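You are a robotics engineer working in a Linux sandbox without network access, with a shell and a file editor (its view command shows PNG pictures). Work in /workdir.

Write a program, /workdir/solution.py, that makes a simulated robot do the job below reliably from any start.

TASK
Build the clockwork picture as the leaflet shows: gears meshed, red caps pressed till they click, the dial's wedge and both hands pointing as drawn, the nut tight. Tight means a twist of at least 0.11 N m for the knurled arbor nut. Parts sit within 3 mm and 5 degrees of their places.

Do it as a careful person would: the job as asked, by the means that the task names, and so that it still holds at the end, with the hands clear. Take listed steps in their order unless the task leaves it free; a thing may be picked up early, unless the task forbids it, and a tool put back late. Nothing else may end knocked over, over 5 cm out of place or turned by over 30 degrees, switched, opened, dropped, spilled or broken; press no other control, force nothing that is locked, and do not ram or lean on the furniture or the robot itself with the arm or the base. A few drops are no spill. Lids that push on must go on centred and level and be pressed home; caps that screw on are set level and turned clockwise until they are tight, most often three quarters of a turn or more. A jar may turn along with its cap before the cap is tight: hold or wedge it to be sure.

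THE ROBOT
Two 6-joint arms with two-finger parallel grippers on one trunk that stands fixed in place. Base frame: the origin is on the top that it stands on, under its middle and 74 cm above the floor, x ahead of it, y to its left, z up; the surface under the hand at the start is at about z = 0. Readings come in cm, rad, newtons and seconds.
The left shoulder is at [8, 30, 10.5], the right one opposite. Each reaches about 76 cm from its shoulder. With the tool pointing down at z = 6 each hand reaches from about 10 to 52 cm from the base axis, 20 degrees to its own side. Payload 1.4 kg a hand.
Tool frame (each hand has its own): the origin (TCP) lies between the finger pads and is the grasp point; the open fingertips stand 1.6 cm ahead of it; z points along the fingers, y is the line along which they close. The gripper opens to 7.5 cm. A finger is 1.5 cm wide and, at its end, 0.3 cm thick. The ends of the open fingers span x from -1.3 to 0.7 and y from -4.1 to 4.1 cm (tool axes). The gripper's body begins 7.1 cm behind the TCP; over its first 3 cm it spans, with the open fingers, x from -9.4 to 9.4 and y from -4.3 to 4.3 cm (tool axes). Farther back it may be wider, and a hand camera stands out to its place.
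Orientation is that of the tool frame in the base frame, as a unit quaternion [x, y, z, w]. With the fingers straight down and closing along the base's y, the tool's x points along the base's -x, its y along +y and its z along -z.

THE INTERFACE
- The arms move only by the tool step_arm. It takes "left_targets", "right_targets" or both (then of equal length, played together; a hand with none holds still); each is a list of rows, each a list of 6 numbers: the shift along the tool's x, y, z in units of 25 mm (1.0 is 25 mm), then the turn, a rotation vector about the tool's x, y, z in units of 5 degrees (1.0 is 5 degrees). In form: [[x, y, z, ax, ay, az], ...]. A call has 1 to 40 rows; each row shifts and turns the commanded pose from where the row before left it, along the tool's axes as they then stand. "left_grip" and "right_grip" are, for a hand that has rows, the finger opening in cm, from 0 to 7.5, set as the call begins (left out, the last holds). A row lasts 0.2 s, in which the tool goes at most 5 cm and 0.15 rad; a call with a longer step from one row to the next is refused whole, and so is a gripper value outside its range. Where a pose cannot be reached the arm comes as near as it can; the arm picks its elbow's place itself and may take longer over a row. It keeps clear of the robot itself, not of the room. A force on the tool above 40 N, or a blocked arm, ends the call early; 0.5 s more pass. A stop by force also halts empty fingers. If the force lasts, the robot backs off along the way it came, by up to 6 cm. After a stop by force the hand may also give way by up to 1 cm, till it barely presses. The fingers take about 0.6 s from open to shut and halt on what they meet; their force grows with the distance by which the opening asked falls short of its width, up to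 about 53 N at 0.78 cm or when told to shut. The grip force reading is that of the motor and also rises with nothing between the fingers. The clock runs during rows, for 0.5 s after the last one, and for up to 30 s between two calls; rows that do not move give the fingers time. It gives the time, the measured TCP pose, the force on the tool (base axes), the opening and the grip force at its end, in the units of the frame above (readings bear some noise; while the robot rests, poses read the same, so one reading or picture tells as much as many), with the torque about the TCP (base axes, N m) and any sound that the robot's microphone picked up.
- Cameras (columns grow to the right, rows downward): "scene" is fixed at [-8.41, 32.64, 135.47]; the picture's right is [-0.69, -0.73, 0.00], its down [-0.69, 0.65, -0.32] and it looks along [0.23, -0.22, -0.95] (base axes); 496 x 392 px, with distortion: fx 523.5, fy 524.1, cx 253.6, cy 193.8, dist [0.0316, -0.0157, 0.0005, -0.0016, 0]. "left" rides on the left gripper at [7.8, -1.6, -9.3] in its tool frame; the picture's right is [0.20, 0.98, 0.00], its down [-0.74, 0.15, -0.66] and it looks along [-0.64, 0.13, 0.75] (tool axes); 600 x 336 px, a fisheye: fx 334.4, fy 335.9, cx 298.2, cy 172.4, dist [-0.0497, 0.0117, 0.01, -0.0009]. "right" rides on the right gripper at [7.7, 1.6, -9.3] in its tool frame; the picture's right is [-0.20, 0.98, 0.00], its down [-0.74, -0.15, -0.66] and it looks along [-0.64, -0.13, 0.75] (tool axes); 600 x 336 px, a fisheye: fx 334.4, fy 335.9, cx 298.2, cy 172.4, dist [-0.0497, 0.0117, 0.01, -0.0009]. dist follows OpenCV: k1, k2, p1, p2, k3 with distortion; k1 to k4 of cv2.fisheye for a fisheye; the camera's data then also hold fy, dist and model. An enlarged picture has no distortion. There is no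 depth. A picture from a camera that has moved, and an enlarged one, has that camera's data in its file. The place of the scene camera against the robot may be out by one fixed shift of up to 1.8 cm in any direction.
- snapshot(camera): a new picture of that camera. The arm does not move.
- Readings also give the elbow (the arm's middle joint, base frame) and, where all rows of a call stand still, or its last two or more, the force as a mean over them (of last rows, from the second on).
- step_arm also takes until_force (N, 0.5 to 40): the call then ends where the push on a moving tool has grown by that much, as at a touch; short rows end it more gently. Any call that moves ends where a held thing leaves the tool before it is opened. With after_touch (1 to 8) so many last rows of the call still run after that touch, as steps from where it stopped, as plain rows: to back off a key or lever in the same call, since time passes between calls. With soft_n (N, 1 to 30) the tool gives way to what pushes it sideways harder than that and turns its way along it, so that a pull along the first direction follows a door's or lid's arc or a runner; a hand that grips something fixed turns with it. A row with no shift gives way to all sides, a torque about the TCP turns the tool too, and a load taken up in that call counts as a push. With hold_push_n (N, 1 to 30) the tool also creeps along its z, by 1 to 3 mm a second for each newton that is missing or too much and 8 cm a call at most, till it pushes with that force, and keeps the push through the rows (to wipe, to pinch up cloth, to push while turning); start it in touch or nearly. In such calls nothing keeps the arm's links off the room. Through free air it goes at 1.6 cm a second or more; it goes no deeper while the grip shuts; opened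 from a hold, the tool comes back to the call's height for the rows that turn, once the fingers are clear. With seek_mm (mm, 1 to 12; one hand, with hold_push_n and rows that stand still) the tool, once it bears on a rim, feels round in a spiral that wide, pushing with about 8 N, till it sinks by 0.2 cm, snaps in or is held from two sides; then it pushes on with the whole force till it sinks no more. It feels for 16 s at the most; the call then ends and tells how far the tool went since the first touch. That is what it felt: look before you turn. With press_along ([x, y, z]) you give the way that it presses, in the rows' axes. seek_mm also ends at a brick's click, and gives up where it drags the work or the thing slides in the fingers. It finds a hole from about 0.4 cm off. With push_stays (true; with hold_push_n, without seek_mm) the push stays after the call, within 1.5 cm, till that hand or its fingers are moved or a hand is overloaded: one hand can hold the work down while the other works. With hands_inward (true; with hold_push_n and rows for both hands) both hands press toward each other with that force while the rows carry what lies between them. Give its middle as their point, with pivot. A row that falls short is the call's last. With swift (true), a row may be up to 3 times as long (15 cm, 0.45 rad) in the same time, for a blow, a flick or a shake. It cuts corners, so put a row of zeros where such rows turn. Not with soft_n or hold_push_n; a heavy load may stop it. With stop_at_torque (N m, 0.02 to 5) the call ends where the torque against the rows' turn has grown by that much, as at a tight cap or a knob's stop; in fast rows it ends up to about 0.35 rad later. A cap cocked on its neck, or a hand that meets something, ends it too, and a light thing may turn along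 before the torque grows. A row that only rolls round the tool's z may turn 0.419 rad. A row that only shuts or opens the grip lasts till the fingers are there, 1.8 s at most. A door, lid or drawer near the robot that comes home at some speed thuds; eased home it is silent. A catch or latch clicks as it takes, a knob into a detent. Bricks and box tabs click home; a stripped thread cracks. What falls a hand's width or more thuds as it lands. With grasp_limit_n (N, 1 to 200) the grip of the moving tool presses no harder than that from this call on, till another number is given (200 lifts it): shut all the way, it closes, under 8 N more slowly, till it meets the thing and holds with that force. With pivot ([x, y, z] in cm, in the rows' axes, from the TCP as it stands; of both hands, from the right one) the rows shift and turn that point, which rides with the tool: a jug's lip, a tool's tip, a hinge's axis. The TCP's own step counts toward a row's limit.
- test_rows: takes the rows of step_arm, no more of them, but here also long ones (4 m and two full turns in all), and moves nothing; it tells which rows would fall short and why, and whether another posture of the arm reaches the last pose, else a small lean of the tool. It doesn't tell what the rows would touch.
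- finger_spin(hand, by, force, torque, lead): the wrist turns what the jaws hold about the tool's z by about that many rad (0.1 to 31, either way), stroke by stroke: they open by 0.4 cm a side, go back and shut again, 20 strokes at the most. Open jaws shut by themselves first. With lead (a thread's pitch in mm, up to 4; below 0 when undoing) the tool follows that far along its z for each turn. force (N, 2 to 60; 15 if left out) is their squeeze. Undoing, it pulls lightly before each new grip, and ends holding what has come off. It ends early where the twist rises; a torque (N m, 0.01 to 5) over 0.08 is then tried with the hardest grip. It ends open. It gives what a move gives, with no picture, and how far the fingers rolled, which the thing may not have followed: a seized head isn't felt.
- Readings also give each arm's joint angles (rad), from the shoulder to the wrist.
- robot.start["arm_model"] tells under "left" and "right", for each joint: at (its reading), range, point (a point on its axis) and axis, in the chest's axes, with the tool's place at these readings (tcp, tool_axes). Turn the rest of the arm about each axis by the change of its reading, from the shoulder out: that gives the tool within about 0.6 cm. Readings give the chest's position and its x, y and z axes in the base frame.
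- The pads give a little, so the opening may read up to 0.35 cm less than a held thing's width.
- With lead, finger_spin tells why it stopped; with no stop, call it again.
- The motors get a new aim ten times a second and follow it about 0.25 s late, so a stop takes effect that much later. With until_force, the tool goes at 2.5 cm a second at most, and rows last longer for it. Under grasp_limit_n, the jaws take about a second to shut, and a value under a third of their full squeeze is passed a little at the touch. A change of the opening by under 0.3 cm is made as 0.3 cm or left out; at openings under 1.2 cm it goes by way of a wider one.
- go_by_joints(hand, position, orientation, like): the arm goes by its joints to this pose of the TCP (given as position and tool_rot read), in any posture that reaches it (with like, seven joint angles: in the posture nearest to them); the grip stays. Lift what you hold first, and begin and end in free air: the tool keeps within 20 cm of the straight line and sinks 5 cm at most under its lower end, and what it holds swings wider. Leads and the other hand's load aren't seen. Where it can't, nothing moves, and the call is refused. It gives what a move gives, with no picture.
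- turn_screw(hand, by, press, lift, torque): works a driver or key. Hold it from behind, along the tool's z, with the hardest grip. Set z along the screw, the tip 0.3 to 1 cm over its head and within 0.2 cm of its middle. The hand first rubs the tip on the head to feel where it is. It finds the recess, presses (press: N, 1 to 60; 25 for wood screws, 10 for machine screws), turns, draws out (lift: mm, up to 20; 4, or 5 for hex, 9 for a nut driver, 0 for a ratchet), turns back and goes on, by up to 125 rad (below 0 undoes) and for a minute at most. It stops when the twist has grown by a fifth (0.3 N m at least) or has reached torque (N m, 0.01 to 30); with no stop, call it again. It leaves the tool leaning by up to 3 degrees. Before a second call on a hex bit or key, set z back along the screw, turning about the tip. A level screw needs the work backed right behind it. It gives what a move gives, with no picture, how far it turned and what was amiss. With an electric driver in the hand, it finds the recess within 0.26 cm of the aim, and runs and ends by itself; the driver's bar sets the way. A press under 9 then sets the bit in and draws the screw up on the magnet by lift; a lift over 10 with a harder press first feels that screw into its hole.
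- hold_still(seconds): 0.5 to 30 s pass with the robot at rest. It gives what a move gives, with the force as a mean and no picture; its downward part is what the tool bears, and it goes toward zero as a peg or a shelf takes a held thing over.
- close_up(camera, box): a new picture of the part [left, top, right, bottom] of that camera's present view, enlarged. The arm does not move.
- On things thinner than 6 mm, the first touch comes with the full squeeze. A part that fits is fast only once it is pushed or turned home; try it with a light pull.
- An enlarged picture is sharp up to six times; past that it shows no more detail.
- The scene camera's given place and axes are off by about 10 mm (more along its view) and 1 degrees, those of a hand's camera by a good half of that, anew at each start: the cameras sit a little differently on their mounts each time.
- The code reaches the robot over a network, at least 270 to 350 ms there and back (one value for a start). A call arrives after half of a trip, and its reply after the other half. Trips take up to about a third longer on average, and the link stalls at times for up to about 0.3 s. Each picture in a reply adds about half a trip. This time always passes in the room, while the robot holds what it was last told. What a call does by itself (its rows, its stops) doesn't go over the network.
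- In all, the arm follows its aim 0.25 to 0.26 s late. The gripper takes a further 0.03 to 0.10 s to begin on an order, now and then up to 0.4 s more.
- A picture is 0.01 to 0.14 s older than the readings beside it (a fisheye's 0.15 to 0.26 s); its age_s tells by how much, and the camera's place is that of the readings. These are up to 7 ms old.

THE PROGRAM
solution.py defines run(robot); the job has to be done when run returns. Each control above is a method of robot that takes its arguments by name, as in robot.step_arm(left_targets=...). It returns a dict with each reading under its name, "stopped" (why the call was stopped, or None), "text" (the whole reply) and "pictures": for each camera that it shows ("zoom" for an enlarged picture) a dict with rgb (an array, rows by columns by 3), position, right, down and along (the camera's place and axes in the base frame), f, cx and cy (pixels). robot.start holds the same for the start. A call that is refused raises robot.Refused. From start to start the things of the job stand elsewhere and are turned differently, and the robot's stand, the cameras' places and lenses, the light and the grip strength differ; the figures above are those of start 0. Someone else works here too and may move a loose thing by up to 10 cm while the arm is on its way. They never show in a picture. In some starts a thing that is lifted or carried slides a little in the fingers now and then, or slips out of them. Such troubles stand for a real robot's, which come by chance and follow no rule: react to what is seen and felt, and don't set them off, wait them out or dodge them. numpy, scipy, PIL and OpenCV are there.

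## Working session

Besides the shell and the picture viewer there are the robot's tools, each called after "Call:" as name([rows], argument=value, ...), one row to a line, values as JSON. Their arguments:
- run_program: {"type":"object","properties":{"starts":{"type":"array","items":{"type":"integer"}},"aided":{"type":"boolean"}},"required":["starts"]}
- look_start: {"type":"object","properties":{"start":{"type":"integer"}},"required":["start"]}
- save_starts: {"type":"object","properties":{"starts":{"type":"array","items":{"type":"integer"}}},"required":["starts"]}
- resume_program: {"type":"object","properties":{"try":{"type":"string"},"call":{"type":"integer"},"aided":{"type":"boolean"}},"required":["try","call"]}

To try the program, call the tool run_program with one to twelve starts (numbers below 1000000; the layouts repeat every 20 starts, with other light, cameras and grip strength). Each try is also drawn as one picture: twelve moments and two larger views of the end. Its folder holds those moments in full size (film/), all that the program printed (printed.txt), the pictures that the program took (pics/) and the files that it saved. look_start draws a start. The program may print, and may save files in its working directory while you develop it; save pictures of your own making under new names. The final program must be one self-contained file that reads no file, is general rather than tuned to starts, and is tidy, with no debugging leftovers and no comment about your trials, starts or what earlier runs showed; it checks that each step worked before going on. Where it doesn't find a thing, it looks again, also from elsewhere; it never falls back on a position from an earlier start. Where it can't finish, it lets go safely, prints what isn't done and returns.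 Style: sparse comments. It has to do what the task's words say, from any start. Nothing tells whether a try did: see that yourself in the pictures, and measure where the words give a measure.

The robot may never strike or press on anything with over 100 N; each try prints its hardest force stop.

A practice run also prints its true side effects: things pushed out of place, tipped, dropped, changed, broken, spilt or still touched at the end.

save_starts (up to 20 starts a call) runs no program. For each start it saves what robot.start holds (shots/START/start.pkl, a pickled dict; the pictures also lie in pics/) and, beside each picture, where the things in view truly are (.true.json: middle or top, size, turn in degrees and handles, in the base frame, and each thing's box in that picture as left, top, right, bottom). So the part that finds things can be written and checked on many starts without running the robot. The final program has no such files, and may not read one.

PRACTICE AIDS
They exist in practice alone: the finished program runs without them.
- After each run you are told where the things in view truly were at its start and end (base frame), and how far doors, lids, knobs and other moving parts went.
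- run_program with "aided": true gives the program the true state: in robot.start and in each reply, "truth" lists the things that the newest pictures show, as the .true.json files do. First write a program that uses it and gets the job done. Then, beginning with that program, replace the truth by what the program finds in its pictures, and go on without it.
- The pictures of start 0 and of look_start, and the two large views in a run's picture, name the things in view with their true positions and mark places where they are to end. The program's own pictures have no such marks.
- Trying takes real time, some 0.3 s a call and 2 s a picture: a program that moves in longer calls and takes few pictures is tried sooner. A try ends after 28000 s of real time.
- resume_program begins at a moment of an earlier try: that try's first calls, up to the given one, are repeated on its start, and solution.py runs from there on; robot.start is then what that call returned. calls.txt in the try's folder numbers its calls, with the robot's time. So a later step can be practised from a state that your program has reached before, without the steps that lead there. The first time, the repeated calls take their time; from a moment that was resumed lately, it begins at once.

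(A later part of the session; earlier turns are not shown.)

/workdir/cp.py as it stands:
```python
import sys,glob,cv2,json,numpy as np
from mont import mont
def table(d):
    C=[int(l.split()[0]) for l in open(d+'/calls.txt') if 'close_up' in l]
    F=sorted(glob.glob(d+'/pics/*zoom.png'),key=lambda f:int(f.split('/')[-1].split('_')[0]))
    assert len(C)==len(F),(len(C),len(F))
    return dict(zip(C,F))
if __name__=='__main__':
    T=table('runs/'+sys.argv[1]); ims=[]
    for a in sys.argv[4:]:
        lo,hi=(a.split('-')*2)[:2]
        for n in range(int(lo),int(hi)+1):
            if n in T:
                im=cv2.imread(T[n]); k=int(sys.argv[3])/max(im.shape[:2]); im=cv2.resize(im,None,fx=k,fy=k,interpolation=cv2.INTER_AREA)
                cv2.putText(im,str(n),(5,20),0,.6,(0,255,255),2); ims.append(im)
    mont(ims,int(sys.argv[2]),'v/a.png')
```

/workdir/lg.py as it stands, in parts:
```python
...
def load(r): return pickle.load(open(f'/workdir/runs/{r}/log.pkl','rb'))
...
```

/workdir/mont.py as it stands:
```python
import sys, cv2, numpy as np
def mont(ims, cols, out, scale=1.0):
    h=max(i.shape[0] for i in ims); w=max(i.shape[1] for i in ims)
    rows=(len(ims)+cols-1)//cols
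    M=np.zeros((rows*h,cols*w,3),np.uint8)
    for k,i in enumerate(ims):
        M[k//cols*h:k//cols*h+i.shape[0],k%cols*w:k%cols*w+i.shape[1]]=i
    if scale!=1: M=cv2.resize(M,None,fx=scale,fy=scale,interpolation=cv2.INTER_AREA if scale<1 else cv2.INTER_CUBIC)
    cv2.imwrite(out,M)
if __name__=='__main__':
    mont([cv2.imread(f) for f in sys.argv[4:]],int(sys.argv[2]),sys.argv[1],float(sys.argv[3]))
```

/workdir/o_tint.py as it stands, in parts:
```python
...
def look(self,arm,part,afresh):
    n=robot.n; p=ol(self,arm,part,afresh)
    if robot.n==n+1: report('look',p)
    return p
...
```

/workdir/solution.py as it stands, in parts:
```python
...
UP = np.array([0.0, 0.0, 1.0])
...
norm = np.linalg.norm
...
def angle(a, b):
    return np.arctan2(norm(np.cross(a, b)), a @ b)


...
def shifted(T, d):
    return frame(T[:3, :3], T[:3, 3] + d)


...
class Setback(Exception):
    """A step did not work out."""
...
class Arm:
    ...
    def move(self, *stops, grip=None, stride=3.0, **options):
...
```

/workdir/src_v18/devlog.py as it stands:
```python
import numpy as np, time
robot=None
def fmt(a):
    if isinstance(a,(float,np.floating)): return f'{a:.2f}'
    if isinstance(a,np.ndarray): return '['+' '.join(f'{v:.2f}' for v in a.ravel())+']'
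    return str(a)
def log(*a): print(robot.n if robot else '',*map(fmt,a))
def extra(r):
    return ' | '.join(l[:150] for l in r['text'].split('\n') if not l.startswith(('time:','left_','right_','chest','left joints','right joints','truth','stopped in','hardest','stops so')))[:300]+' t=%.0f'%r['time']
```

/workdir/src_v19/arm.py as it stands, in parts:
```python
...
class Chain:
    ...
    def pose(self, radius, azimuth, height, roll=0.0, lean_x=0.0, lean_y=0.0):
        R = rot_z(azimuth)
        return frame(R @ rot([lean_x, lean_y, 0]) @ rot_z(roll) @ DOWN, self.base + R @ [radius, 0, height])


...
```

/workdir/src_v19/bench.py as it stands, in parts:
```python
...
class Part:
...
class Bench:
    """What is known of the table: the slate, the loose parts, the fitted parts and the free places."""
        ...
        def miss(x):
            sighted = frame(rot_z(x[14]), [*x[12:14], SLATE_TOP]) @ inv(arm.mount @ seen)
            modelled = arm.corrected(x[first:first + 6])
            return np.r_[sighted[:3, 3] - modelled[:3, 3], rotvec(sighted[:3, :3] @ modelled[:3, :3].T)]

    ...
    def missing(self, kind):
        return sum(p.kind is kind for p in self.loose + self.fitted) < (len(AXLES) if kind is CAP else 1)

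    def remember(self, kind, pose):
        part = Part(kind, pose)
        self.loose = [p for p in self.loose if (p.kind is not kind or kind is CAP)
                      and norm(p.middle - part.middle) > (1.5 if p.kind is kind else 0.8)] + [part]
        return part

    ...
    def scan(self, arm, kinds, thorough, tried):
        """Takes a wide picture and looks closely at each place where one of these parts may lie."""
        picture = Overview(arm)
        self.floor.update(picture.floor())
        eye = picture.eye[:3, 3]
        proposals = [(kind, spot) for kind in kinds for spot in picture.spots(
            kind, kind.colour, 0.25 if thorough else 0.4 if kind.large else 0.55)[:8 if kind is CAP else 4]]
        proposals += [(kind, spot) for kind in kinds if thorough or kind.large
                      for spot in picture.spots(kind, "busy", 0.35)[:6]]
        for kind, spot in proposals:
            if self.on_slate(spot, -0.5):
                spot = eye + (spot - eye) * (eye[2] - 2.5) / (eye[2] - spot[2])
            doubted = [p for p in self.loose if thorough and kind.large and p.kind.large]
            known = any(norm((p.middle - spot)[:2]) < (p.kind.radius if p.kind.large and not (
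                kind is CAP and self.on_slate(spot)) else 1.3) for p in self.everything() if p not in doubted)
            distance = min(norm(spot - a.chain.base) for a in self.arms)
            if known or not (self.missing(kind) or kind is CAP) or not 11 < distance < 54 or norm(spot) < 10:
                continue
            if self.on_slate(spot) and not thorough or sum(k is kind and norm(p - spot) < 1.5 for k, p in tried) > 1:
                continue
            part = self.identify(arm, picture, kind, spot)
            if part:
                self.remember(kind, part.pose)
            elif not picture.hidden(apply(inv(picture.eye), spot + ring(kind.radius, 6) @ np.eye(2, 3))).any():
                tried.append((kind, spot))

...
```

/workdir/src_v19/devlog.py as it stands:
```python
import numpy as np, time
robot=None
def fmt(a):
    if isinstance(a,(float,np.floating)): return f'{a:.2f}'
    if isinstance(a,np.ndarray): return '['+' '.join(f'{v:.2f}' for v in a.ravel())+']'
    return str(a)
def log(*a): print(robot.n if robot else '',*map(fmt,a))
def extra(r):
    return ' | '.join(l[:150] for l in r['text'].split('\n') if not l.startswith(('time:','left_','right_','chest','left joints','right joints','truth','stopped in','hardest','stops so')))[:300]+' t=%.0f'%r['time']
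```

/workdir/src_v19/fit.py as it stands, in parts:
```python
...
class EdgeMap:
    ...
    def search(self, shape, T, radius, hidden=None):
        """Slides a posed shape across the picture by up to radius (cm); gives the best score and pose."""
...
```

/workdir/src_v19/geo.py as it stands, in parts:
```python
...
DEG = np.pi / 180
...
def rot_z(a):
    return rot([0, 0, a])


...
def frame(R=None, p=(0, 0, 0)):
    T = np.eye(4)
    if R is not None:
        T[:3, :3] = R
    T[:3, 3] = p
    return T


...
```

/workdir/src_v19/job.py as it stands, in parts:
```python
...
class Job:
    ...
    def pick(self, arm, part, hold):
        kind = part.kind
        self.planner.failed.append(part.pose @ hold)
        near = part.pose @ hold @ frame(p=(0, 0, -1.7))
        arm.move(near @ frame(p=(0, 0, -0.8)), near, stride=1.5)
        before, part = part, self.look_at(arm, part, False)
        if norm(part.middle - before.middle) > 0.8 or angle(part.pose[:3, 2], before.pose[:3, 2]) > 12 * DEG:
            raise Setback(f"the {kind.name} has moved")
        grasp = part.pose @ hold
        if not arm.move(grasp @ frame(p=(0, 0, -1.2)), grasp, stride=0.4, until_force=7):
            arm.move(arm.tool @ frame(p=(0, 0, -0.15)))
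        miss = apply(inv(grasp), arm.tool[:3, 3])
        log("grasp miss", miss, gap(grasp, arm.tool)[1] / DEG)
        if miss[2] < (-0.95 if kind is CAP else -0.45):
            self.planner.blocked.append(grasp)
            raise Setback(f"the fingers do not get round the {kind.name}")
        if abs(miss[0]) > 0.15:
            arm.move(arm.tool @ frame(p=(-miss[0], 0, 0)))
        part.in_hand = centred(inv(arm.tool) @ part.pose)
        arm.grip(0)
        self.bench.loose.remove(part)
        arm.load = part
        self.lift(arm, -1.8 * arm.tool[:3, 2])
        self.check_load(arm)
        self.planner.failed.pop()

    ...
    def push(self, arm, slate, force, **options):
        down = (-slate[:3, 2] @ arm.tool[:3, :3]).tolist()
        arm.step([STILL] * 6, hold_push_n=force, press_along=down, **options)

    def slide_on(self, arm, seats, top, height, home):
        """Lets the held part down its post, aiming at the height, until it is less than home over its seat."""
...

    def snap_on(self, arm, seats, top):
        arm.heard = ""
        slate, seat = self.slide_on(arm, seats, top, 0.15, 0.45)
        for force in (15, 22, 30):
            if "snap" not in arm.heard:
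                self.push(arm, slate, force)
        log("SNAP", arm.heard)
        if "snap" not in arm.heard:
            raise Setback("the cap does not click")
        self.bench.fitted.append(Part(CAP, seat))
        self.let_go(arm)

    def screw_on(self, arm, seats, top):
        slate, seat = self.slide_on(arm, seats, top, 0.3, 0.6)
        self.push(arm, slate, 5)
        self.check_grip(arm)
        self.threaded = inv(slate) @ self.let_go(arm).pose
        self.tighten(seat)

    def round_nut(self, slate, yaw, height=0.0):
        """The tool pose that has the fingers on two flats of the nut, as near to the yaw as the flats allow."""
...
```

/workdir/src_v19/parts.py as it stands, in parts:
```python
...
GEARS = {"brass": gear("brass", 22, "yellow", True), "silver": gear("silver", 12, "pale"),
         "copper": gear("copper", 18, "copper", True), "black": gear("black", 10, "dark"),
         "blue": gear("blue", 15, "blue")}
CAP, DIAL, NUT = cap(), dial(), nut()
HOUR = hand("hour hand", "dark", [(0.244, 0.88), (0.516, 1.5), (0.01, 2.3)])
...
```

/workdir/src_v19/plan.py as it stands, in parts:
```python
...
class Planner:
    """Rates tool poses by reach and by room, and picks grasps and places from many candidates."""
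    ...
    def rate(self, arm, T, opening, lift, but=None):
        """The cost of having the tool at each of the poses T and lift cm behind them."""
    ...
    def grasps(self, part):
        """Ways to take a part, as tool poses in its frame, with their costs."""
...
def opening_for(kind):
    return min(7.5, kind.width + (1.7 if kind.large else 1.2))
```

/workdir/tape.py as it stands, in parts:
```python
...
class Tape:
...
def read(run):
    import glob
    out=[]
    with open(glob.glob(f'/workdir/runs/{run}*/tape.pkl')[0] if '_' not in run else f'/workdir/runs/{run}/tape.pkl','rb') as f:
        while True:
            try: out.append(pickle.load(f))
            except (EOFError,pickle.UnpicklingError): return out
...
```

Call:
resume_program(try="028_start9018", call=218, aided=true)

```text
start 9018: the program ran to its end; ended at 383 s after 1 calls; force stops 0; side effects: none; picture: runs/031_start9018/film.png
truly, at the start (base frame, cm): painted slate with axles middle [30.8, 10.4, 2.6], turned -92.0 degrees; brass gear wheel middle [29.7, 49.8, 1.4], turned 91.0 degrees; silver gear wheel middle [24.3, 39.0, 1.4], turned -90.0 degrees; copper gear wheel middle [29.2, 31.6, 1.4], turned 119.0 degrees; black gear wheel middle [39.7, 44.0, 1.2], turned 143.0 degrees; blue gear wheel middle [17.0, 44.6, 0.8], turned 174.0 degrees; clock dial middle [38.5, -8.9, 1.1], turned 133.0 degrees; black hour hand middle [25.8, -6.4, 0.8], turned 87.0 degrees; blue minute hand middle [28.6, -11.1, 1.1], turned 118.0 degrees; red axle cap middle [36.9, -28.6, 1.3], turned 75.0 degrees; red axle cap middle [20.1, -25.0, 1.3], turned -168.0 degrees; red axle cap middle [19.2, -20.9, 0.9], turned 68.0 degrees; red axle cap middle [19.3, -16.2, 1.0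], turned 58.0 degrees; red axle cap middle [18.7, -33.2, 0.7], turned 58.0 degrees; knurled arbor nut middle [20.6, -6.3, 0.9], turned -105.0 degrees; gear wheel board middle [29.5, 39.5, 0.3], turned -90.0 degrees
truly, at the end (base frame, cm): painted slate with axles middle [30.8, 10.4, 2.6], turned -92.0 degrees; brass gear wheel middle [29.9, 19.4, 2.5], turned 39.0 degrees; silver gear wheel middle [26.8, 15.3, 2.5], turned -176.0 degrees; copper gear wheel middle [29.7, 11.7, 2.5], turned 80.0 degrees; black gear wheel middle [31.0, 7.7, 2.5], turned 175.0 degrees; blue gear wheel middle [28.4, 5.0, 2.5], turned 119.0 degrees; clock dial middle [38.5, -8.9, 1.1], turned 133.0 degrees; black hour hand middle [25.9, -6.4, 0.8], turned 87.0 degrees; blue minute hand middle [28.6, -11.2, 1.1], turned 118.0 degrees; red axle cap middle [36.9, -28.6, 1.3], turned 75.0 degrees; red axle cap middle [20.1, -25.0, 1.3], turned -168.0 degrees; red axle cap middle [19.2, -20.9, 0.9], turned 68.0 degrees; red axle cap middle [29.9, 19.4, 4.2], turned 43.0 degrees; red axle cap middle [18.7, -33.2, 0.7], turned 58.0 degrees; knurled arbor nut middle [20.6, -6.3, 0.9], turned -105.0 degrees; napkin middle [25.0, -45.3, 2.0], its own corners [[24.1, -36.5, 0.1], [22.7, -43.5, 0.6], [24.0, -55.7, 0.1], [33.1, -39.4, 0.1]], 24% lying open
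time: 382.6
left_position: [30.14, 19.5, 5.05]
left_tool_rot: [0.204, 0.979, -0.026, -0.004]
left_contact_force: [-0.5, 0.5, -0.8]
left_mean force: [-0.03, -0.08, 0.29]
left_torque: [-0.02, 0.02, 0.03]
left_opening: 2.65
left_finger_force: 0.1
left_joint angles: [0.382, 0.175, 0.0, 1.937, 1.03, 1.518, -0.03]
left_elbow: [12.11, 27.5, 36.49]
right_position: [27.58, -35.5, 13.35]
right_tool_rot: [0.158, 0.987, 0.019, 0.023]
right_contact_force: [-0.5, -0.3, -0.5]
right_mean force: [-0.28, 0.15, 0.15]
right_torque: [-0.01, -0.01, -0.02]
right_opening: 2.8
right_finger_force: 0.1
right_joint angles: [-0.288, -0.059, 0.0, 1.843, 1.316, 1.527, 0.03]
right_elbow: [6.41, -30.1, 36.91]
left joints allow a turn about the tool's z of: [2.094, -2.094]
chest position: [0.01, 0.01, 10.5]
chest axes: [[1.0, 0.0, 0.0], [0.0, 1.0, 0.0], [0.0, 0.0, 1.0]]
heard: pop
382.6 [30.14, 19.5, 5.05] [-0.5, 0.5, -0.8] 2.65 0.1 pop None
    {'name': 'red axle cap', 'centre': [29.9, 19.4, 4.2], 'size': [1.6, 1.6, 1.4], 'yaw': 43.0, 'tilt': 0, 'foot_top_z': [3.5, 4.8]}
None None None None None None None
    {'name': 'red axle cap', 'centre': [29.9, 19.4, 4.2], 'size': [1.6, 1.6, 1.4], 'yaw': 43.0, 'tilt': 0, 'foot_top_z': [3.5, 4.8]}
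```

```bash
cd /workdir && cp sol_v19.py solution.py
```

```text
(no output)
```

```bash
cd /workdir && grep -l "pop" runs/*/log.txt; grep -h "pop" runs/*/log.txt | cut -c1-220 | head -20; echo; grep -h "SNAP" runs/*/log.txt | awk '{$1="";print}' | sort | uniq -c; grep -ho "heard: [a-z, ]*" runs/*/log.txt | sort | uniq -c
```

```text
      1  SNAP
    234  SNAP snap
    234 heard: snap t
```

```bash
cd /workdir && cat > o_miss.py <<'EOF'
import glob,re
for f in sorted(glob.glob('runs/0[12]*/log.txt')):
    L=open(f).read().split('\n'); kind=None
    for i,l in enumerate(L):
        if ' look ' in l: kind=l.split()[2]; look=l
        if 'grasp miss' in l and kind=='cap':
            m=[float(v) for v in re.search(r'\[(.*?)\]',l).group(1).split()]
            nxt=' '.join(L[i+1:i+5]); bad='left the fingers' in nxt or 'get round' in nxt
            touch=any('touch' in x for x in L[i-2:i])
            if bad or m[2]<-0.3: print(f.split('/')[1],l.split()[0],m,'BAD' if bad else 'ok','touch' if touch else '',look.split('[')[1].split(']')[0],'tilt',look.split()[-1])
EOF
python o_miss.py; grep -h "grasp miss" runs/0[12]*/log.txt | wc -l
```

```text
016_start5013 196 [-0.04, -0.05, -0.57] ok touch 45.18 -23.62 0.53 tilt 0.00
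016_start5013 217 [0.05, 0.11, -0.53] ok touch 23.62 -31.82 0.50 tilt 0.00
016_start5014 236 [0.02, -0.04, -0.59] ok touch 45.20 -8.05 0.36 tilt 0.00
016_start5020 254 [0.07, -0.06, -0.58] ok touch 38.68 -33.27 0.27 tilt 0.00
016_start5020 293 [0.01, -0.15, -0.31] ok touch 28.94 -30.95 1.00 tilt 88.12
016_start5021 220 [0.07, 0.13, -0.49] ok touch 19.88 -22.58 0.43 tilt 0.00
016_start5021 290 [0.02, -0.06, -0.54] ok touch 20.05 -30.30 0.35 tilt 0.00
016_start5025 184 [0.01, -0.17, -0.63] ok touch 44.49 -15.13 0.27 tilt 0.00
016_start5025 239 [0.11, 0.04, -0.58] ok touch 43.64 -25.27 0.29 tilt 0.00
016_start5027 217 [-0.11, 0.18, -0.53] ok touch 23.41 -17.51 1.43 tilt 0.00
018_start2001 115 [0.08, 0.09, -0.51] ok touch 19.82 -22.60 0.42 tilt 0.00
018_start2001 173 [-0.09, 0.0, -0.58] ok touch 19.93 -30.19 0.38 tilt 0.00
018_start2018 121 [-2.35, 2.93, -6.31] BAD  18.64 -21.71 1.73 tilt 26.44
018_start2018 139 [6.79, 3.11, -9.46] BAD  36.17 -29.74 0.75 tilt 0.00
018_start2018 200 [-2.21, 2.81, -6.22] BAD  18.62 -21.70 1.83 tilt 26.79
021_start8005 174 [-0.08, -0.23, -0.64] ok touch 44.66 -15.45 0.33 tilt 0.00
021_start8005 215 [0.08, 0.02, -0.57] ok touch 43.59 -25.61 0.25 tilt 0.00
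021_start8009 469 [-0.11, -0.07, -0.54] ok touch 45.07 -10.61 0.53 tilt 146.64
021_start8010 211 [-0.0, -0.04, -0.54] ok touch 24.38 -16.04 0.46 tilt 0.00
021_start8013 246 [-0.08, 0.06, -0.39] ok  45.10 -23.80 0.54 tilt 0.00
021_start8013 267 [-0.03, 0.08, -0.58] ok touch 23.67 -31.79 0.47 tilt 0.00
021_start8014 200 [-0.04, -0.07, -0.84] ok touch 45.13 -8.05 0.30 tilt 0.00
022_start8009 256 [0.03, -0.13, -0.56] ok touch 45.15 -10.52 0.75 tilt 34.24
022_start8010 200 [0.02, 0.05, -0.57] ok touch 24.33 -16.02 0.58 tilt 0.00
022_start8014 174 [-0.11, -0.2, -0.79] ok touch 45.15 -8.05 0.33 tilt 0.00
022_start8020 269 [-0.05, 0.19, -0.66] ok touch 38.76 -33.15 0.22 tilt 0.00
022_start8021 224 [0.15, 0.12, -0.51] ok touch 19.85 -22.50 0.45 tilt 0.00
022_start8021 306 [-0.03, 0.03, -0.62] ok touch 20.11 -30.18 0.36 tilt 0.00
022_start8022 296 [-0.04, 0.08, -0.56] ok touch 43.74 -45.22 0.57 tilt 0.00
022_start8023 255 [0.02, 0.02, -0.55] ok touch 31.14 -28.39 0.28 tilt 0.00
022_start8029 199 [-0.39, 1.29, -1.61] BAD touch 37.19 -9.30 0.83 tilt 0.00
022_start8034 200 [0.09, 0.1, -0.4] ok touch 45.24 -8.64 1.42 tilt 0.00
024_start8040 273 [0.02, -0.03, -0.57] ok touch 38.85 -33.10 0.35 tilt 0.00
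024_start8041 224 [0.03, 0.01, -0.49] ok touch 19.80 -22.54 0.44 tilt 0.00
024_start8041 274 [0.1, -0.05, -0.52] ok touch 20.22 -30.13 0.47 tilt 0.00
024_start8050 219 [0.11, 0.02, -0.5] ok touch 24.43 -15.97 0.52 tilt 0.00
024_start8053 216 [-0.02, 0.07, -0.63] ok touch 45.09 -23.68 0.52 tilt 0.00
024_start8053 237 [0.01, 0.08, -0.58] ok touch 23.69 -31.77 0.50 tilt 0.00
024_start8054 189 [-0.01, -0.03, -0.5] ok  45.16 -8.08 0.34 tilt 0.00
024_start8056 192 [-0.01, -0.03, -0.55] ok touch 28.63 -16.61 0.53 tilt 0.00
024_start8056 246 [-0.03, -0.07, -1.96] BAD touch 35.59 -17.57 0.81 tilt 30.97
967
```

```bash
cd /workdir && cat > probe.py <<'EOF'
def run(robot):
    r=robot.start
    print('\n'.join(l for l in r['text'].split('\n') if not l.startswith(('left','chest')))[:1500])
    for t in r.get('truth') or []:
        if 'cap' in t['name']: print('   ',t)
    robot.snapshot(camera='right')
    r=robot.close_up(camera='right',box=[200,60,400,260])
    for t in r.get('truth') or []:
        if 'cap' in t['name']: print('  now ',t)
EOF
cp probe.py solution.py
```

```text
(no output)
```

Call:
resume_program(try="028_start9018", call=265, aided=true)

```text
start 9018: the program ran to its end; ended at 473 s after 2 calls; force stops 0; side effects: clockwork board b is still touched; picture: runs/032_start9018/film.png
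truly, at the start (base frame, cm): painted slate with axles middle [30.8, 10.4, 2.6], turned -92.0 degrees; brass gear wheel middle [29.7, 49.8, 1.4], turned 91.0 degrees; silver gear wheel middle [24.3, 39.0, 1.4], turned -90.0 degrees; copper gear wheel middle [29.2, 31.6, 1.4], turned 119.0 degrees; black gear wheel middle [39.7, 44.0, 1.2], turned 143.0 degrees; blue gear wheel middle [17.0, 44.6, 0.8], turned 174.0 degrees; clock dial middle [38.5, -8.9, 1.1], turned 133.0 degrees; black hour hand middle [25.8, -6.4, 0.8], turned 87.0 degrees; blue minute hand middle [28.6, -11.1, 1.1], turned 118.0 degrees; red axle cap middle [36.9, -28.6, 1.3], turned 75.0 degrees; red axle cap middle [20.1, -25.0, 1.3], turned -168.0 degrees; red axle cap middle [19.2, -20.9, 0.9], turned 68.0 degrees; red axle cap middle [19.3, -16.2, 1.0], turned 58.0 degrees; red axle cap middle [18.7, -33.2, 0.7], turned 58.0 degrees; knurled arbor nut middle [20.6, -6.3, 0.9], turned -105.0 degrees; gear wheel board middle [29.5, 39.5, 0.3], turned -90.0 degrees
truly, at the end (base frame, cm): painted slate with axles middle [30.8, 10.4, 2.6], turned -92.0 degrees; brass gear wheel middle [29.9, 19.4, 2.5], turned 39.0 degrees; silver gear wheel middle [26.8, 15.3, 2.5], turned -176.0 degrees; copper gear wheel middle [29.7, 11.7, 2.5], turned 80.0 degrees; black gear wheel middle [31.0, 7.7, 2.5], turned 175.0 degrees; blue gear wheel middle [28.4, 5.0, 2.5], turned 119.0 degrees; clock dial middle [38.4, -9.2, 1.1], turned 132.0 degrees; black hour hand middle [25.8, -6.5, 0.8], turned 86.0 degrees; blue minute hand middle [28.5, -11.3, 1.1], turned 117.0 degrees; red axle cap middle [36.5, -28.9, 1.3], turned 74.0 degrees; red axle cap middle [26.8, 15.3, 4.0], turned -131.0 degrees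; red axle cap middle [19.1, -20.9, 1.0], turned 70.0 degrees; red axle cap middle [29.9, 19.4, 4.2], turned 43.0 degrees; red axle cap middle [18.7, -33.2, 0.7], turned 58.0 degrees; knurled arbor nut middle [20.6, -6.3, 0.9], turned -106.0 degrees; clock parts board middle [29.3, -19.7, 0.3], turned -91.0 degrees
time: 471.3
right_position: [19.46, -20.43, 2.07]
right_tool_rot: [0.053, 0.962, 0.053, -0.261]
right_contact_force: [-0.4, 0.4, -0.2]
right_torque: [-0.02, -0.01, -0.02]
right_opening: 2.65
right_finger_force: 0.1
right_joint angles: [0.272, 0.293, 0.0, 2.159, 1.166, 1.311, 0.316]
right_elbow: [15.31, -27.39, 35.8]
right joints allow a turn about the tool's z of: [1.745, -2.443]
stopped in row 6 (right hand): the force on the tool changed by as much as was asked; the commanded pose now lies on the row's line, as far along as the tool got
    {'name': 'red axle cap', 'centre': [36.5, -28.9, 1.3], 'size': [1.6, 1.6, 1.4], 'yaw': 74.0, 'tilt': 0, 'foot_top_z': [0.6, 2.0]}
    {'name': 'red axle cap', 'centre': [26.8, 15.3, 4.0], 'size': [1.6, 1.6, 1.4], 'yaw': -131.0, 'tilt': 0, 'foot_top_z': [3.4, 4.7]}
    {'name': 'red axle cap', 'centre': [19.1, -20.9, 1.0], 'size': [1.6, 1.6, 1.4], 'yaw': 70.0, 'tilt': 34, 'foot_top_z': [-0.2, 2.1]}
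    {'name': 'red axle cap', 'centre': [29.9, 19.4, 4.2], 'size': [1.6, 1.6, 1.4], 'yaw': 43.0, 'tilt': 0, 'foot_top_z': [3.5, 4.8]}
    {'name': 'red axle cap', 'centre': [18.7, -33.2, 0.7], 'size': [1.6, 1.6, 1.4], 'yaw': 58.0, 'tilt': 0, 'foot_top_z': [0.0, 1.4]}
  now  {'name': 'red axle cap', 'centre': [36.5, -28.9, 1.3], 'size': [1.6, 1.6, 1.4], 'yaw': 74.0, 'tilt': 0, 'foot_top_z': [0.6, 2.0]}
  now  {'name': 'red axle cap', 'centre': [26.8, 15.3, 4.0], 'size': [1.6, 1.6, 1.4], 'yaw': -131.0, 'tilt': 0, 'foot_top_z': [3.4, 4.7]}
  now  {'name': 'red axle cap', 'centre': [19.1, -20.9, 1.0], 'size': [1.6, 1.6, 1.4], 'yaw': 70.0, 'tilt': 34, 'foot_top_z': [-0.2, 2.1]}
  now  {'name': 'red axle cap', 'centre': [29.9, 19.4, 4.2], 'size': [1.6, 1.6, 1.4], 'yaw': 43.0, 'tilt': 0, 'foot_top_z': [3.5, 4.8]}
  now  {'name': 'red axle cap', 'centre': [18.7, -33.2, 0.7], 'size': [1.6, 1.6, 1.4], 'yaw': 58.0, 'tilt': 0, 'foot_top_z': [0.0, 1.4]}
```

Call:
resume_program(try="028_start9018", call=281, aided=true)

```text
start 9018: the program ran to its end; ended at 507 s after 2 calls; force stops 0; side effects: none; picture: runs/033_start9018/film.png
truly, at the start (base frame, cm): painted slate with axles middle [30.8, 10.4, 2.6], turned -92.0 degrees; brass gear wheel middle [29.7, 49.8, 1.4], turned 91.0 degrees; silver gear wheel middle [24.3, 39.0, 1.4], turned -90.0 degrees; copper gear wheel middle [29.2, 31.6, 1.4], turned 119.0 degrees; black gear wheel middle [39.7, 44.0, 1.2], turned 143.0 degrees; blue gear wheel middle [17.0, 44.6, 0.8], turned 174.0 degrees; clock dial middle [38.5, -8.9, 1.1], turned 133.0 degrees; black hour hand middle [25.8, -6.4, 0.8], turned 87.0 degrees; blue minute hand middle [28.6, -11.1, 1.1], turned 118.0 degrees; red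 axle cap middle [36.9, -28.6, 1.3], turned 75.0 degrees; red axle cap middle [20.1, -25.0, 1.3], turned -168.0 degrees; red axle cap middle [19.2, -20.9, 0.9], turned 68.0 degrees; red axle cap middle [19.3, -16.2, 1.0], turned 58.0 degrees; red axle cap middle [18.7, -33.2, 0.7], turned 58.0 degrees; knurled arbor nut middle [20.6, -6.3, 0.9], turned -105.0 degrees; gear wheel board middle [29.5, 39.5, 0.3], turned -90.0 degrees
truly, at the end (base frame, cm): painted slate with axles middle [30.8, 10.4, 2.6], turned -92.0 degrees; brass gear wheel middle [29.9, 19.4, 2.5], turned 39.0 degrees; silver gear wheel middle [26.8, 15.3, 2.5], turned -176.0 degrees; copper gear wheel middle [29.7, 11.7, 2.5], turned 80.0 degrees; black gear wheel middle [31.0, 7.7, 2.5], turned 175.0 degrees; blue gear wheel middle [28.4, 5.0, 2.5], turned 119.0 degrees; clock dial middle [38.5, -9.2, 1.1], turned 132.0 degrees; black hour hand middle [25.8, -6.5, 0.8], turned 87.0 degrees; blue minute hand middle [28.5, -11.3, 1.1], turned 117.0 degrees; red axle cap middle [27.2, 6.7, 3.0], turned -56.0 degrees; red axle cap middle [26.8, 15.3, 4.0], turned -131.0 degrees; red axle cap middle [17.9, -21.0, 0.8], turned 76.0 degrees; red axle cap middle [29.9, 19.4, 4.2], turned 43.0 degrees; knurled arbor nut middle [20.6, -6.3, 0.9], turned -106.0 degrees; gear wheel board middle [29.5, 39.5, 0.3], turned -90.0 degrees; clockwork leaflet middle [56.7, 11.2, 13.3], turned -84.0 degrees
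time: 505.4
right_position: [27.36, 14.45, 7.59]
right_tool_rot: [0.994, 0.057, 0.045, -0.082]
right_contact_force: [-0.4, 0.3, 0.7]
right_torque: [-0.03, -0.03, -0.02]
right_opening: 2.79
right_finger_force: 0.1
right_joint angles: [1.208, 0.628, 0.0, 1.225, 1.103, 1.587, -2.051]
right_elbow: [12.21, -13.59, 31.9]
right joints allow a turn about the tool's z of: [1.92, 0.0]
    {'name': 'red axle cap', 'centre': [26.8, 15.3, 4.0], 'size': [1.6, 1.6, 1.4], 'yaw': -131.0, 'tilt': 0, 'foot_top_z': [3.4, 4.7]}
    {'name': 'red axle cap', 'centre': [17.9, -21.0, 0.8], 'size': [1.6, 1.6, 1.4], 'yaw': 76.0, 'tilt': 86, 'foot_top_z': [-0.3, 1.9]}
    {'name': 'red axle cap', 'centre': [29.9, 19.4, 4.2], 'size': [1.6, 1.6, 1.4], 'yaw': 43.0, 'tilt': 0, 'foot_top_z': [3.5, 4.8]}
    {'name': 'red axle cap', 'centre': [18.7, -33.2, 0.7], 'size': [1.6, 1.6, 1.4], 'yaw': 58.0, 'tilt': 0, 'foot_top_z': [0.0, 1.4]}
  now  {'name': 'red axle cap', 'centre': [27.2, 6.7, 3.0], 'size': [1.6, 1.6, 1.4], 'yaw': -56.0, 'tilt': 0, 'foot_top_z': [2.3, 3.7]}
  now  {'name': 'red axle cap', 'centre': [26.8, 15.3, 4.0], 'size': [1.6, 1.6, 1.4], 'yaw': -131.0, 'tilt': 0, 'foot_top_z': [3.4, 4.7]}
  now  {'name': 'red axle cap', 'centre': [17.9, -21.0, 0.8], 'size': [1.6, 1.6, 1.4], 'yaw': 76.0, 'tilt': 86, 'foot_top_z': [-0.3, 1.9]}
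  now  {'name': 'red axle cap', 'centre': [29.9, 19.4, 4.2], 'size': [1.6, 1.6, 1.4], 'yaw': 43.0, 'tilt': 0, 'foot_top_z': [3.5, 4.8]}
  now  {'name': 'red axle cap', 'centre': [18.7, -33.2, 0.7], 'size': [1.6, 1.6, 1.4], 'yaw': 58.0, 'tilt': 0, 'foot_top_z': [0.0, 1.4]}
```

```bash
cd /workdir && cp sol_v19.py solution.py; ls runs/032*/pics runs/033*/pics
```

```text
runs/032_start9018/pics:
310_right.json
310_right.png
311_zoom.json
311_zoom.png

runs/033_start9018/pics:
329_right.json
329_right.png
330_zoom.json
330_zoom.png
```

```bash
cd /workdir && cat > o_near.py <<'EOF'
import sys,pickle; sys.path[:0]=['/workdir','/workdir/src']
import devlog; devlog.log=lambda *a:None
from job import *
class R: pass
r=R(); r.start=pickle.load(open('shots/18/start.pkl','rb'))
b=Bench(r); b.slate=frame(rot_z(-92*DEG),[30.8,10.4,1.6]); P=Planner(b); arm=b.right
for kind in (CAP,NUT,HOUR,GEARS['black']):
  for az in (-50,-20,0,30,60):
    out=[]
    for rad in (7.5,8,9,10,11,12,14):
        part=Part(kind,frame(p=arm.chain.base+rad*np.array([np.cos(az*DEG),np.sin(az*DEG),0])))
        poses,base=P.grasps(part); T=part.pose@poses
        cost=base+P.rate(arm,T,opening_for(kind),1.8,part); k=cost.argmin()
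        out.append(f'{rad}:{cost[k]:.0f}/{np.arccos(-poses[k][2,2])/DEG:.0f}')
    print(kind.name,az,*out)
EOF
python o_near.py
cat > o_slips.py <<'EOF'
import glob,re,collections
C=collections.defaultdict(list)
for f in sorted(glob.glob('runs/0*/log.txt')):
    L=open(f).read().split('\n')
    for i,l in enumerate(L):
        m=re.search(r'SETBACK the (.*) left the fingers',l)
        if m:
            k=m.group(1); nxt=next((x for x in L[i+1:] if f' look {k} ' in x or 'FAILED' in x or '=====' in x),'')
            C[k].append(nxt.split()[-1] if ' look ' in nxt else f.split('/')[1]+':'+nxt[:20])
for k,v in C.items(): print(k,len(v),v)
EOF
python o_slips.py; cat stub_flip.py
```

```text
cap -50 7.5:1000/0 8:1000/0 9:91/40 10:76/40 11:72/40 12:54/30 14:11/0
cap -20 7.5:136/40 8:118/40 9:84/40 10:70/40 11:69/40 12:48/30 14:11/0
cap 0 7.5:136/40 8:118/40 9:84/40 10:70/40 11:69/40 12:48/30 14:11/0
cap 30 7.5:136/40 8:118/40 9:84/40 10:70/40 11:69/40 12:48/30 14:11/0
cap 60 7.5:1000/0 8:1000/0 9:138/40 10:81/40 11:71/40 12:50/30 14:12/0
nut -50 7.5:1000/0 8:1000/0 9:142/40 10:82/40 11:75/40 12:54/30 14:15/0
nut -20 7.5:166/40 8:122/40 9:88/40 10:72/40 11:70/40 12:48/30 14:12/0
nut 0 7.5:166/40 8:132/40 9:93/40 10:76/40 11:69/40 12:56/30 14:15/0
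nut 30 7.5:166/40 8:132/40 9:93/40 10:76/40 11:69/40 12:56/30 14:15/0
nut 60 7.5:1000/0 8:1000/0 9:150/40 10:92/40 11:72/40 12:56/30 14:15/0
hour hand -50 7.5:1000/0 8:1000/0 9:1000/0 10:1000/0 11:88/30 12:57/30 14:22/0
hour hand -20 7.5:1000/0 8:150/30 9:144/30 10:131/30 11:89/30 12:55/30 14:12/0
hour hand 0 7.5:1000/0 8:153/30 9:147/30 10:134/30 11:91/30 12:58/30 14:13/0
hour hand 30 7.5:1000/0 8:157/30 9:150/30 10:136/30 11:92/30 12:59/30 14:17/0
hour hand 60 7.5:1000/0 8:1000/0 9:1000/0 10:152/30 11:93/30 12:59/30 14:21/0
black gear -50 7.5:1000/0 8:1000/0 9:1000/0 10:115/30 11:84/30 12:53/30 14:11/0
black gear -20 7.5:1000/0 8:137/30 9:124/30 10:114/30 11:80/30 12:47/30 14:11/0
black gear 0 7.5:1000/0 8:137/30 9:124/30 10:114/30 11:80/30 12:47/30 14:11/0
black gear 30 7.5:1000/0 8:137/30 9:124/30 10:114/30 11:80/30 12:47/30 14:11/0
black gear 60 7.5:1000/0 8:1000/0 9:1000/0 10:128/30 11:84/30 12:50/30 14:12/0
copper gear 5 ['0.30', '8.11', '0.70', '0.26', '0.72']
brass gear 3 ['0.12', '0.56', '0.88']
black gear 5 ['0.69', '13.39', '1.18', '0.32', '0.73']
silver gear 1 ['0.78']
cap 9 ['0.00', '91.11', '0.00', '0.00', '178.56', '178.23', '178.94', '177.99', '0.00']
dial 1 ['7.05']
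nut 3 ['1.13', '1.02', '178.92']
import sys,os; sys.path[:0]=['/workdir','/workdir/src']
from tape import Tape
import devlog, job, search, numpy as np
def run(robot):
    sys.stdout=open('log.txt','w',buffering=1)
    import shutil; shutil.copytree('/workdir/src','src',dirs_exist_ok=True,ignore=shutil.ignore_patterns('__pycache__'))
    devlog.robot=robot=Tape(robot)
    job.STEPS=[s for s in job.STEPS if s[0] is job.NUT]
    job.KINDS[:5]=[]
    job.TIME_LIMIT=400
    true_side=search.either_side; state={'inv':True}
    def es(view,kind,found,hidden):
        f=true_side(view,kind,found,hidden)
        return search.Fit(f.T@search.frame(search.DOWN,1.5*search.UP),f.score,f.count) if state['inv'] and kind is job.NUT else f
    search.either_side=es
    attempt=job.Job.attempt
    def att(self,kind,seats):
        nuts=[p for p in self.bench.loose if p.kind is kind]
        if state['inv'] and nuts and nuts[0].tilt<0.5:
            state['inv']=False; self.last_seen[kind]=nuts[0].middle; self.bench.loose.remove(nuts[0]); self.planner.forget(); devlog.log('NOW FLIPPED')
        return attempt(self,kind,seats)
    job.Job.attempt=att
    def done(self,seat): raise job.Hopeless('END: on the arbor %s'%self.threaded[:3,3])
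    job.Job.tighten=done
    job.run(robot)
```

```bash
cd /workdir && python - <<'EOF'
import cv2,json,numpy as np
from cp import table
from mont import mont
T=table('runs/028_start9019'); ims=[]
for n,f in T.items():
    c=json.load(open(f[:-3]+'json')); im=cv2.imread(f)
    b,g,r=im.astype(int).transpose(2,0,1); m=((r>1.8*g+10)&(g<1.3*b+8)).mean()
    if c['f']>1200 and m>0.03 and n>100:
        k=200/max(im.shape[:2]); im=cv2.resize(im,None,fx=k,fy=k,interpolation=cv2.INTER_AREA); cv2.putText(im,str(n),(5,20),0,.6,(0,255,255),2); ims.append(im)
print(len(ims)); mont(ims[:64],8,'v/a.png')
EOF
```

```text
55
```

View /workdir/v/a.png

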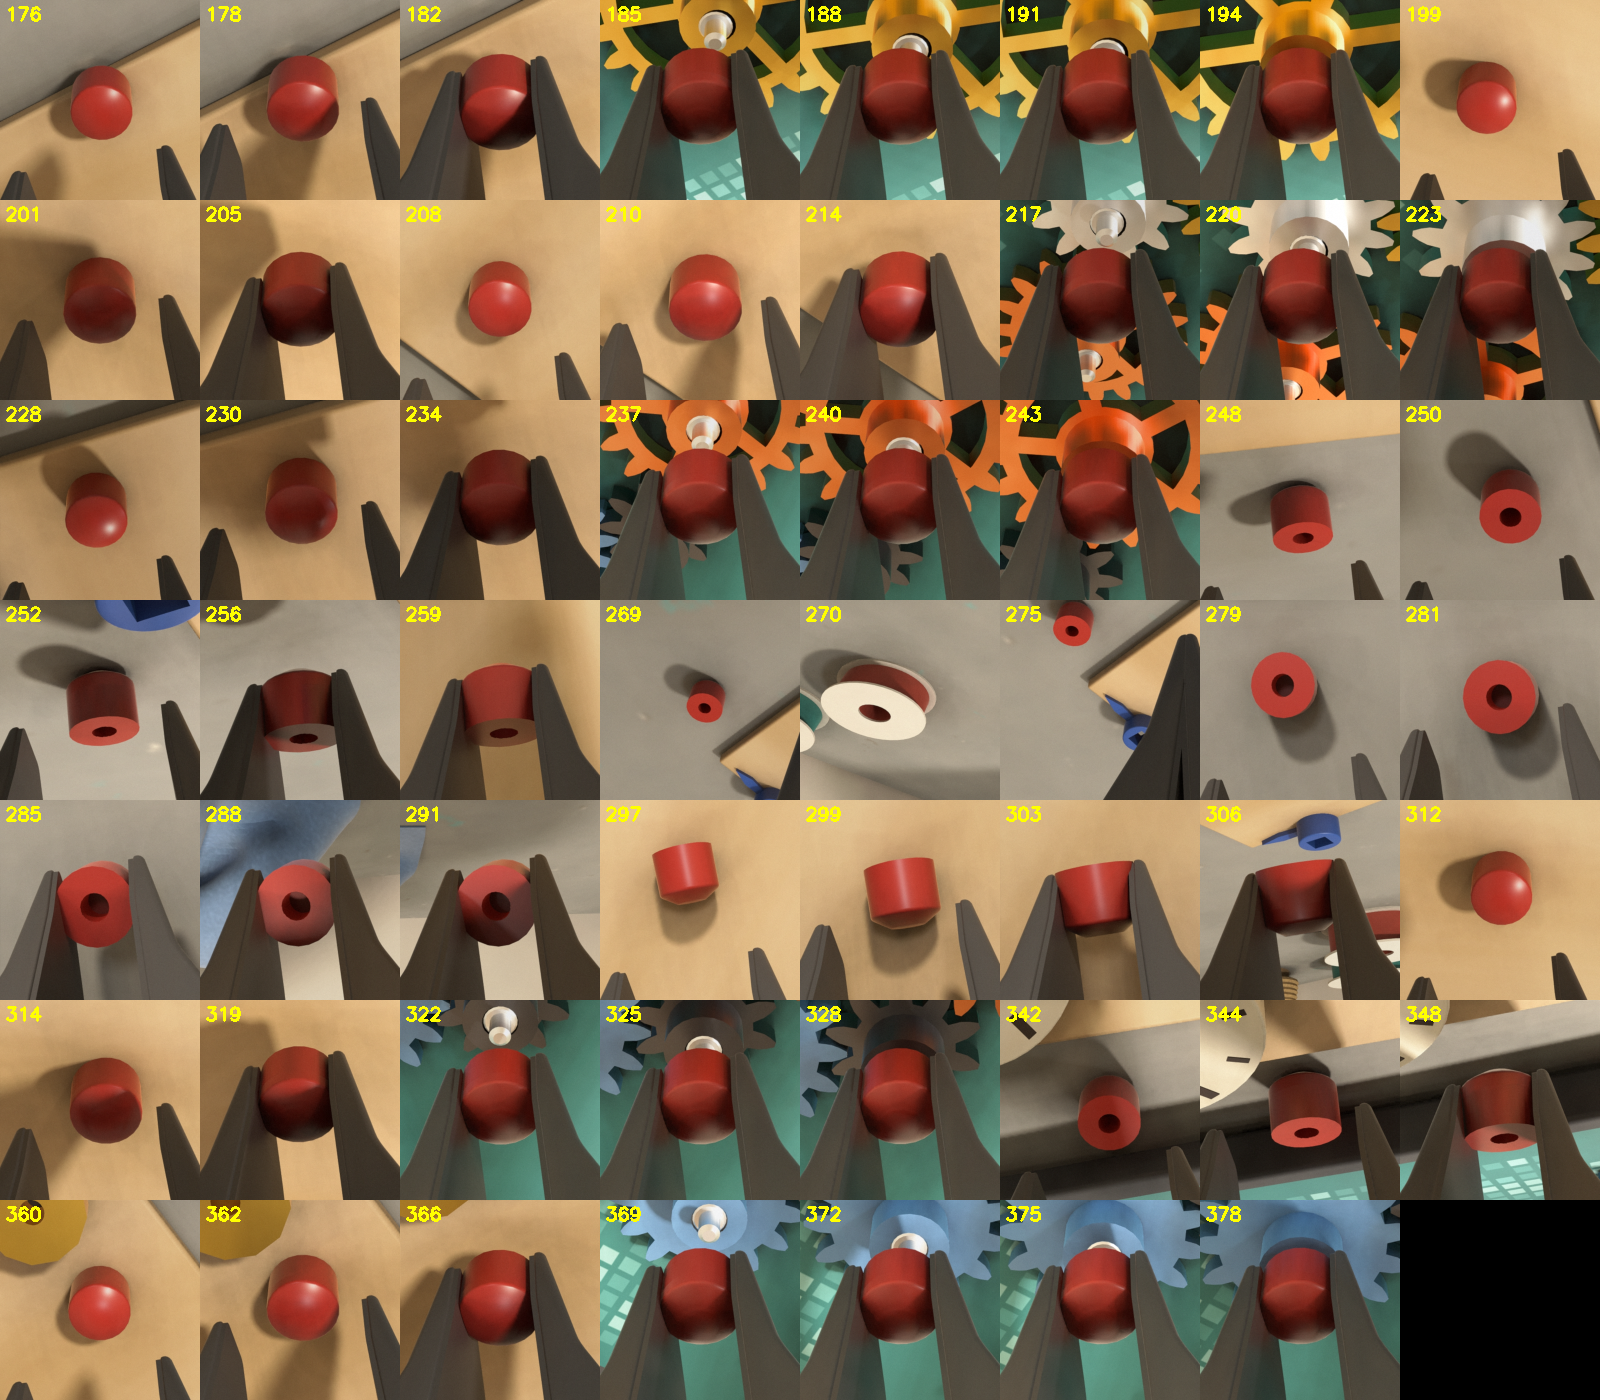

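```bash
cd /workdir && python - <<'EOF'
import re
p='src/job.py'; s=open(p).read()
old='''        if miss[2] < (-0.95 if kind is CAP else -0.45):
'''
new='''        leaning = angle(hold[:3, 2], -UP) > 15 * DEG
        spare = min(0.5, 0.2 * len(self.planner.blocked) if leaning else 0.5)
        if miss[2] < -0.45 - spare * (kind is CAP):
'''
assert old in s; s=s.replace(old,new)
old=s[s.index('    def snap_on'):s.index('    def screw_on')]
new='''    def snap_on(self, arm, seats, top):
        def is_home():
            return arm.heard.count("snap") > arm.heard.count("pop")

        arm.heard = ""
        slate, seat = self.slide_on(arm, seats, top, 0.15, 0.45)
        for force in (15, 22, 30):
            if not is_home():
                self.push(arm, slate, force)
        log("SNAP", arm.heard)
        if not is_home():
            raise Setback("the cap does not click")
        self.bench.fitted.append(Part(CAP, seat))
        self.let_go(arm)
        if not is_home():
            self.bench.fitted.pop()
            self.bench.remember(CAP, self.bench.slate @ seat)
            raise Setback("the cap came loose again")

'''
s=s.replace(old,new); open(p,'w').write(s)
p='src/bench.py'; s=open(p).read()
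old='''            if known or not (self.missing(kind) or kind is CAP) or not 11 < distance < 54 or norm(spot) < 10:
'''
new='''            within_reach = (7.5 if thorough else 11) < distance < 54 and norm(spot) > 10
            if known or not (self.missing(kind) or kind is CAP) or not within_reach:
'''
assert old in s; s=s.replace(old,new); open(p,'w').write(s)
EOF
diff -r src src_v19 -x __pycache__
cat > stub_pop.py <<'EOF'
import sys,os; sys.path[:0]=['/workdir','/workdir/src']
from tape import Tape
import devlog, job
def run(robot):
    sys.stdout=open('log.txt','w',buffering=1)
    import shutil; shutil.copytree('/workdir/src','src',dirs_exist_ok=True,ignore=shutil.ignore_patterns('__pycache__'))
    devlog.robot=robot=Tape(robot)
    job.STEPS=[s for s in job.STEPS if s[0] is job.CAP]
    n=int(os.getcwd().split('start')[-1].split('_')[0])
    state={'left':1 if n>=2100 else 0}
    let_go=job.Job.let_go
    def lg(self,arm):
        if state['left'] and arm.load.kind is job.CAP and 'snap' in arm.heard:
            state['left']-=1
            for _ in range(6):
                if 'pop' not in arm.heard: arm.move(job.shifted(arm.tool,job.UP*0.2))
            devlog.log('PULLED',arm.heard)
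        return let_go(self,arm)
    job.Job.let_go=lg
    job.run(robot)
EOF
cp stub_pop.py solution.py
```

```text
diff -r -x __pycache__ src/bench.py src_v19/bench.py
194,195c194
<             within_reach = (7.5 if thorough else 11) < distance < 54 and norm(spot) > 10
<             if known or not (self.missing(kind) or kind is CAP) or not within_reach:
---
>             if known or not (self.missing(kind) or kind is CAP) or not 11 < distance < 54 or norm(spot) < 10:
diff -r -x __pycache__ src/job.py src_v19/job.py
70,72c70
<         leaning = angle(hold[:3, 2], -UP) > 15 * DEG
<         spare = min(0.5, 0.2 * len(self.planner.blocked) if leaning else 0.5)
<         if miss[2] < -0.45 - spare * (kind is CAP):
---
>         if miss[2] < (-0.95 if kind is CAP else -0.45):
274,276d271
<         def is_home():
<             return arm.heard.count("snap") > arm.heard.count("pop")
< 
280c275
<             if not is_home():
---
>             if "snap" not in arm.heard:
283c278
<         if not is_home():
---
>         if "snap" not in arm.heard:
287,290d281
<         if not is_home():
<             self.bench.fitted.pop()
<             self.bench.remember(CAP, self.bench.slate @ seat)
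<             raise Setback("the cap came loose again")
```

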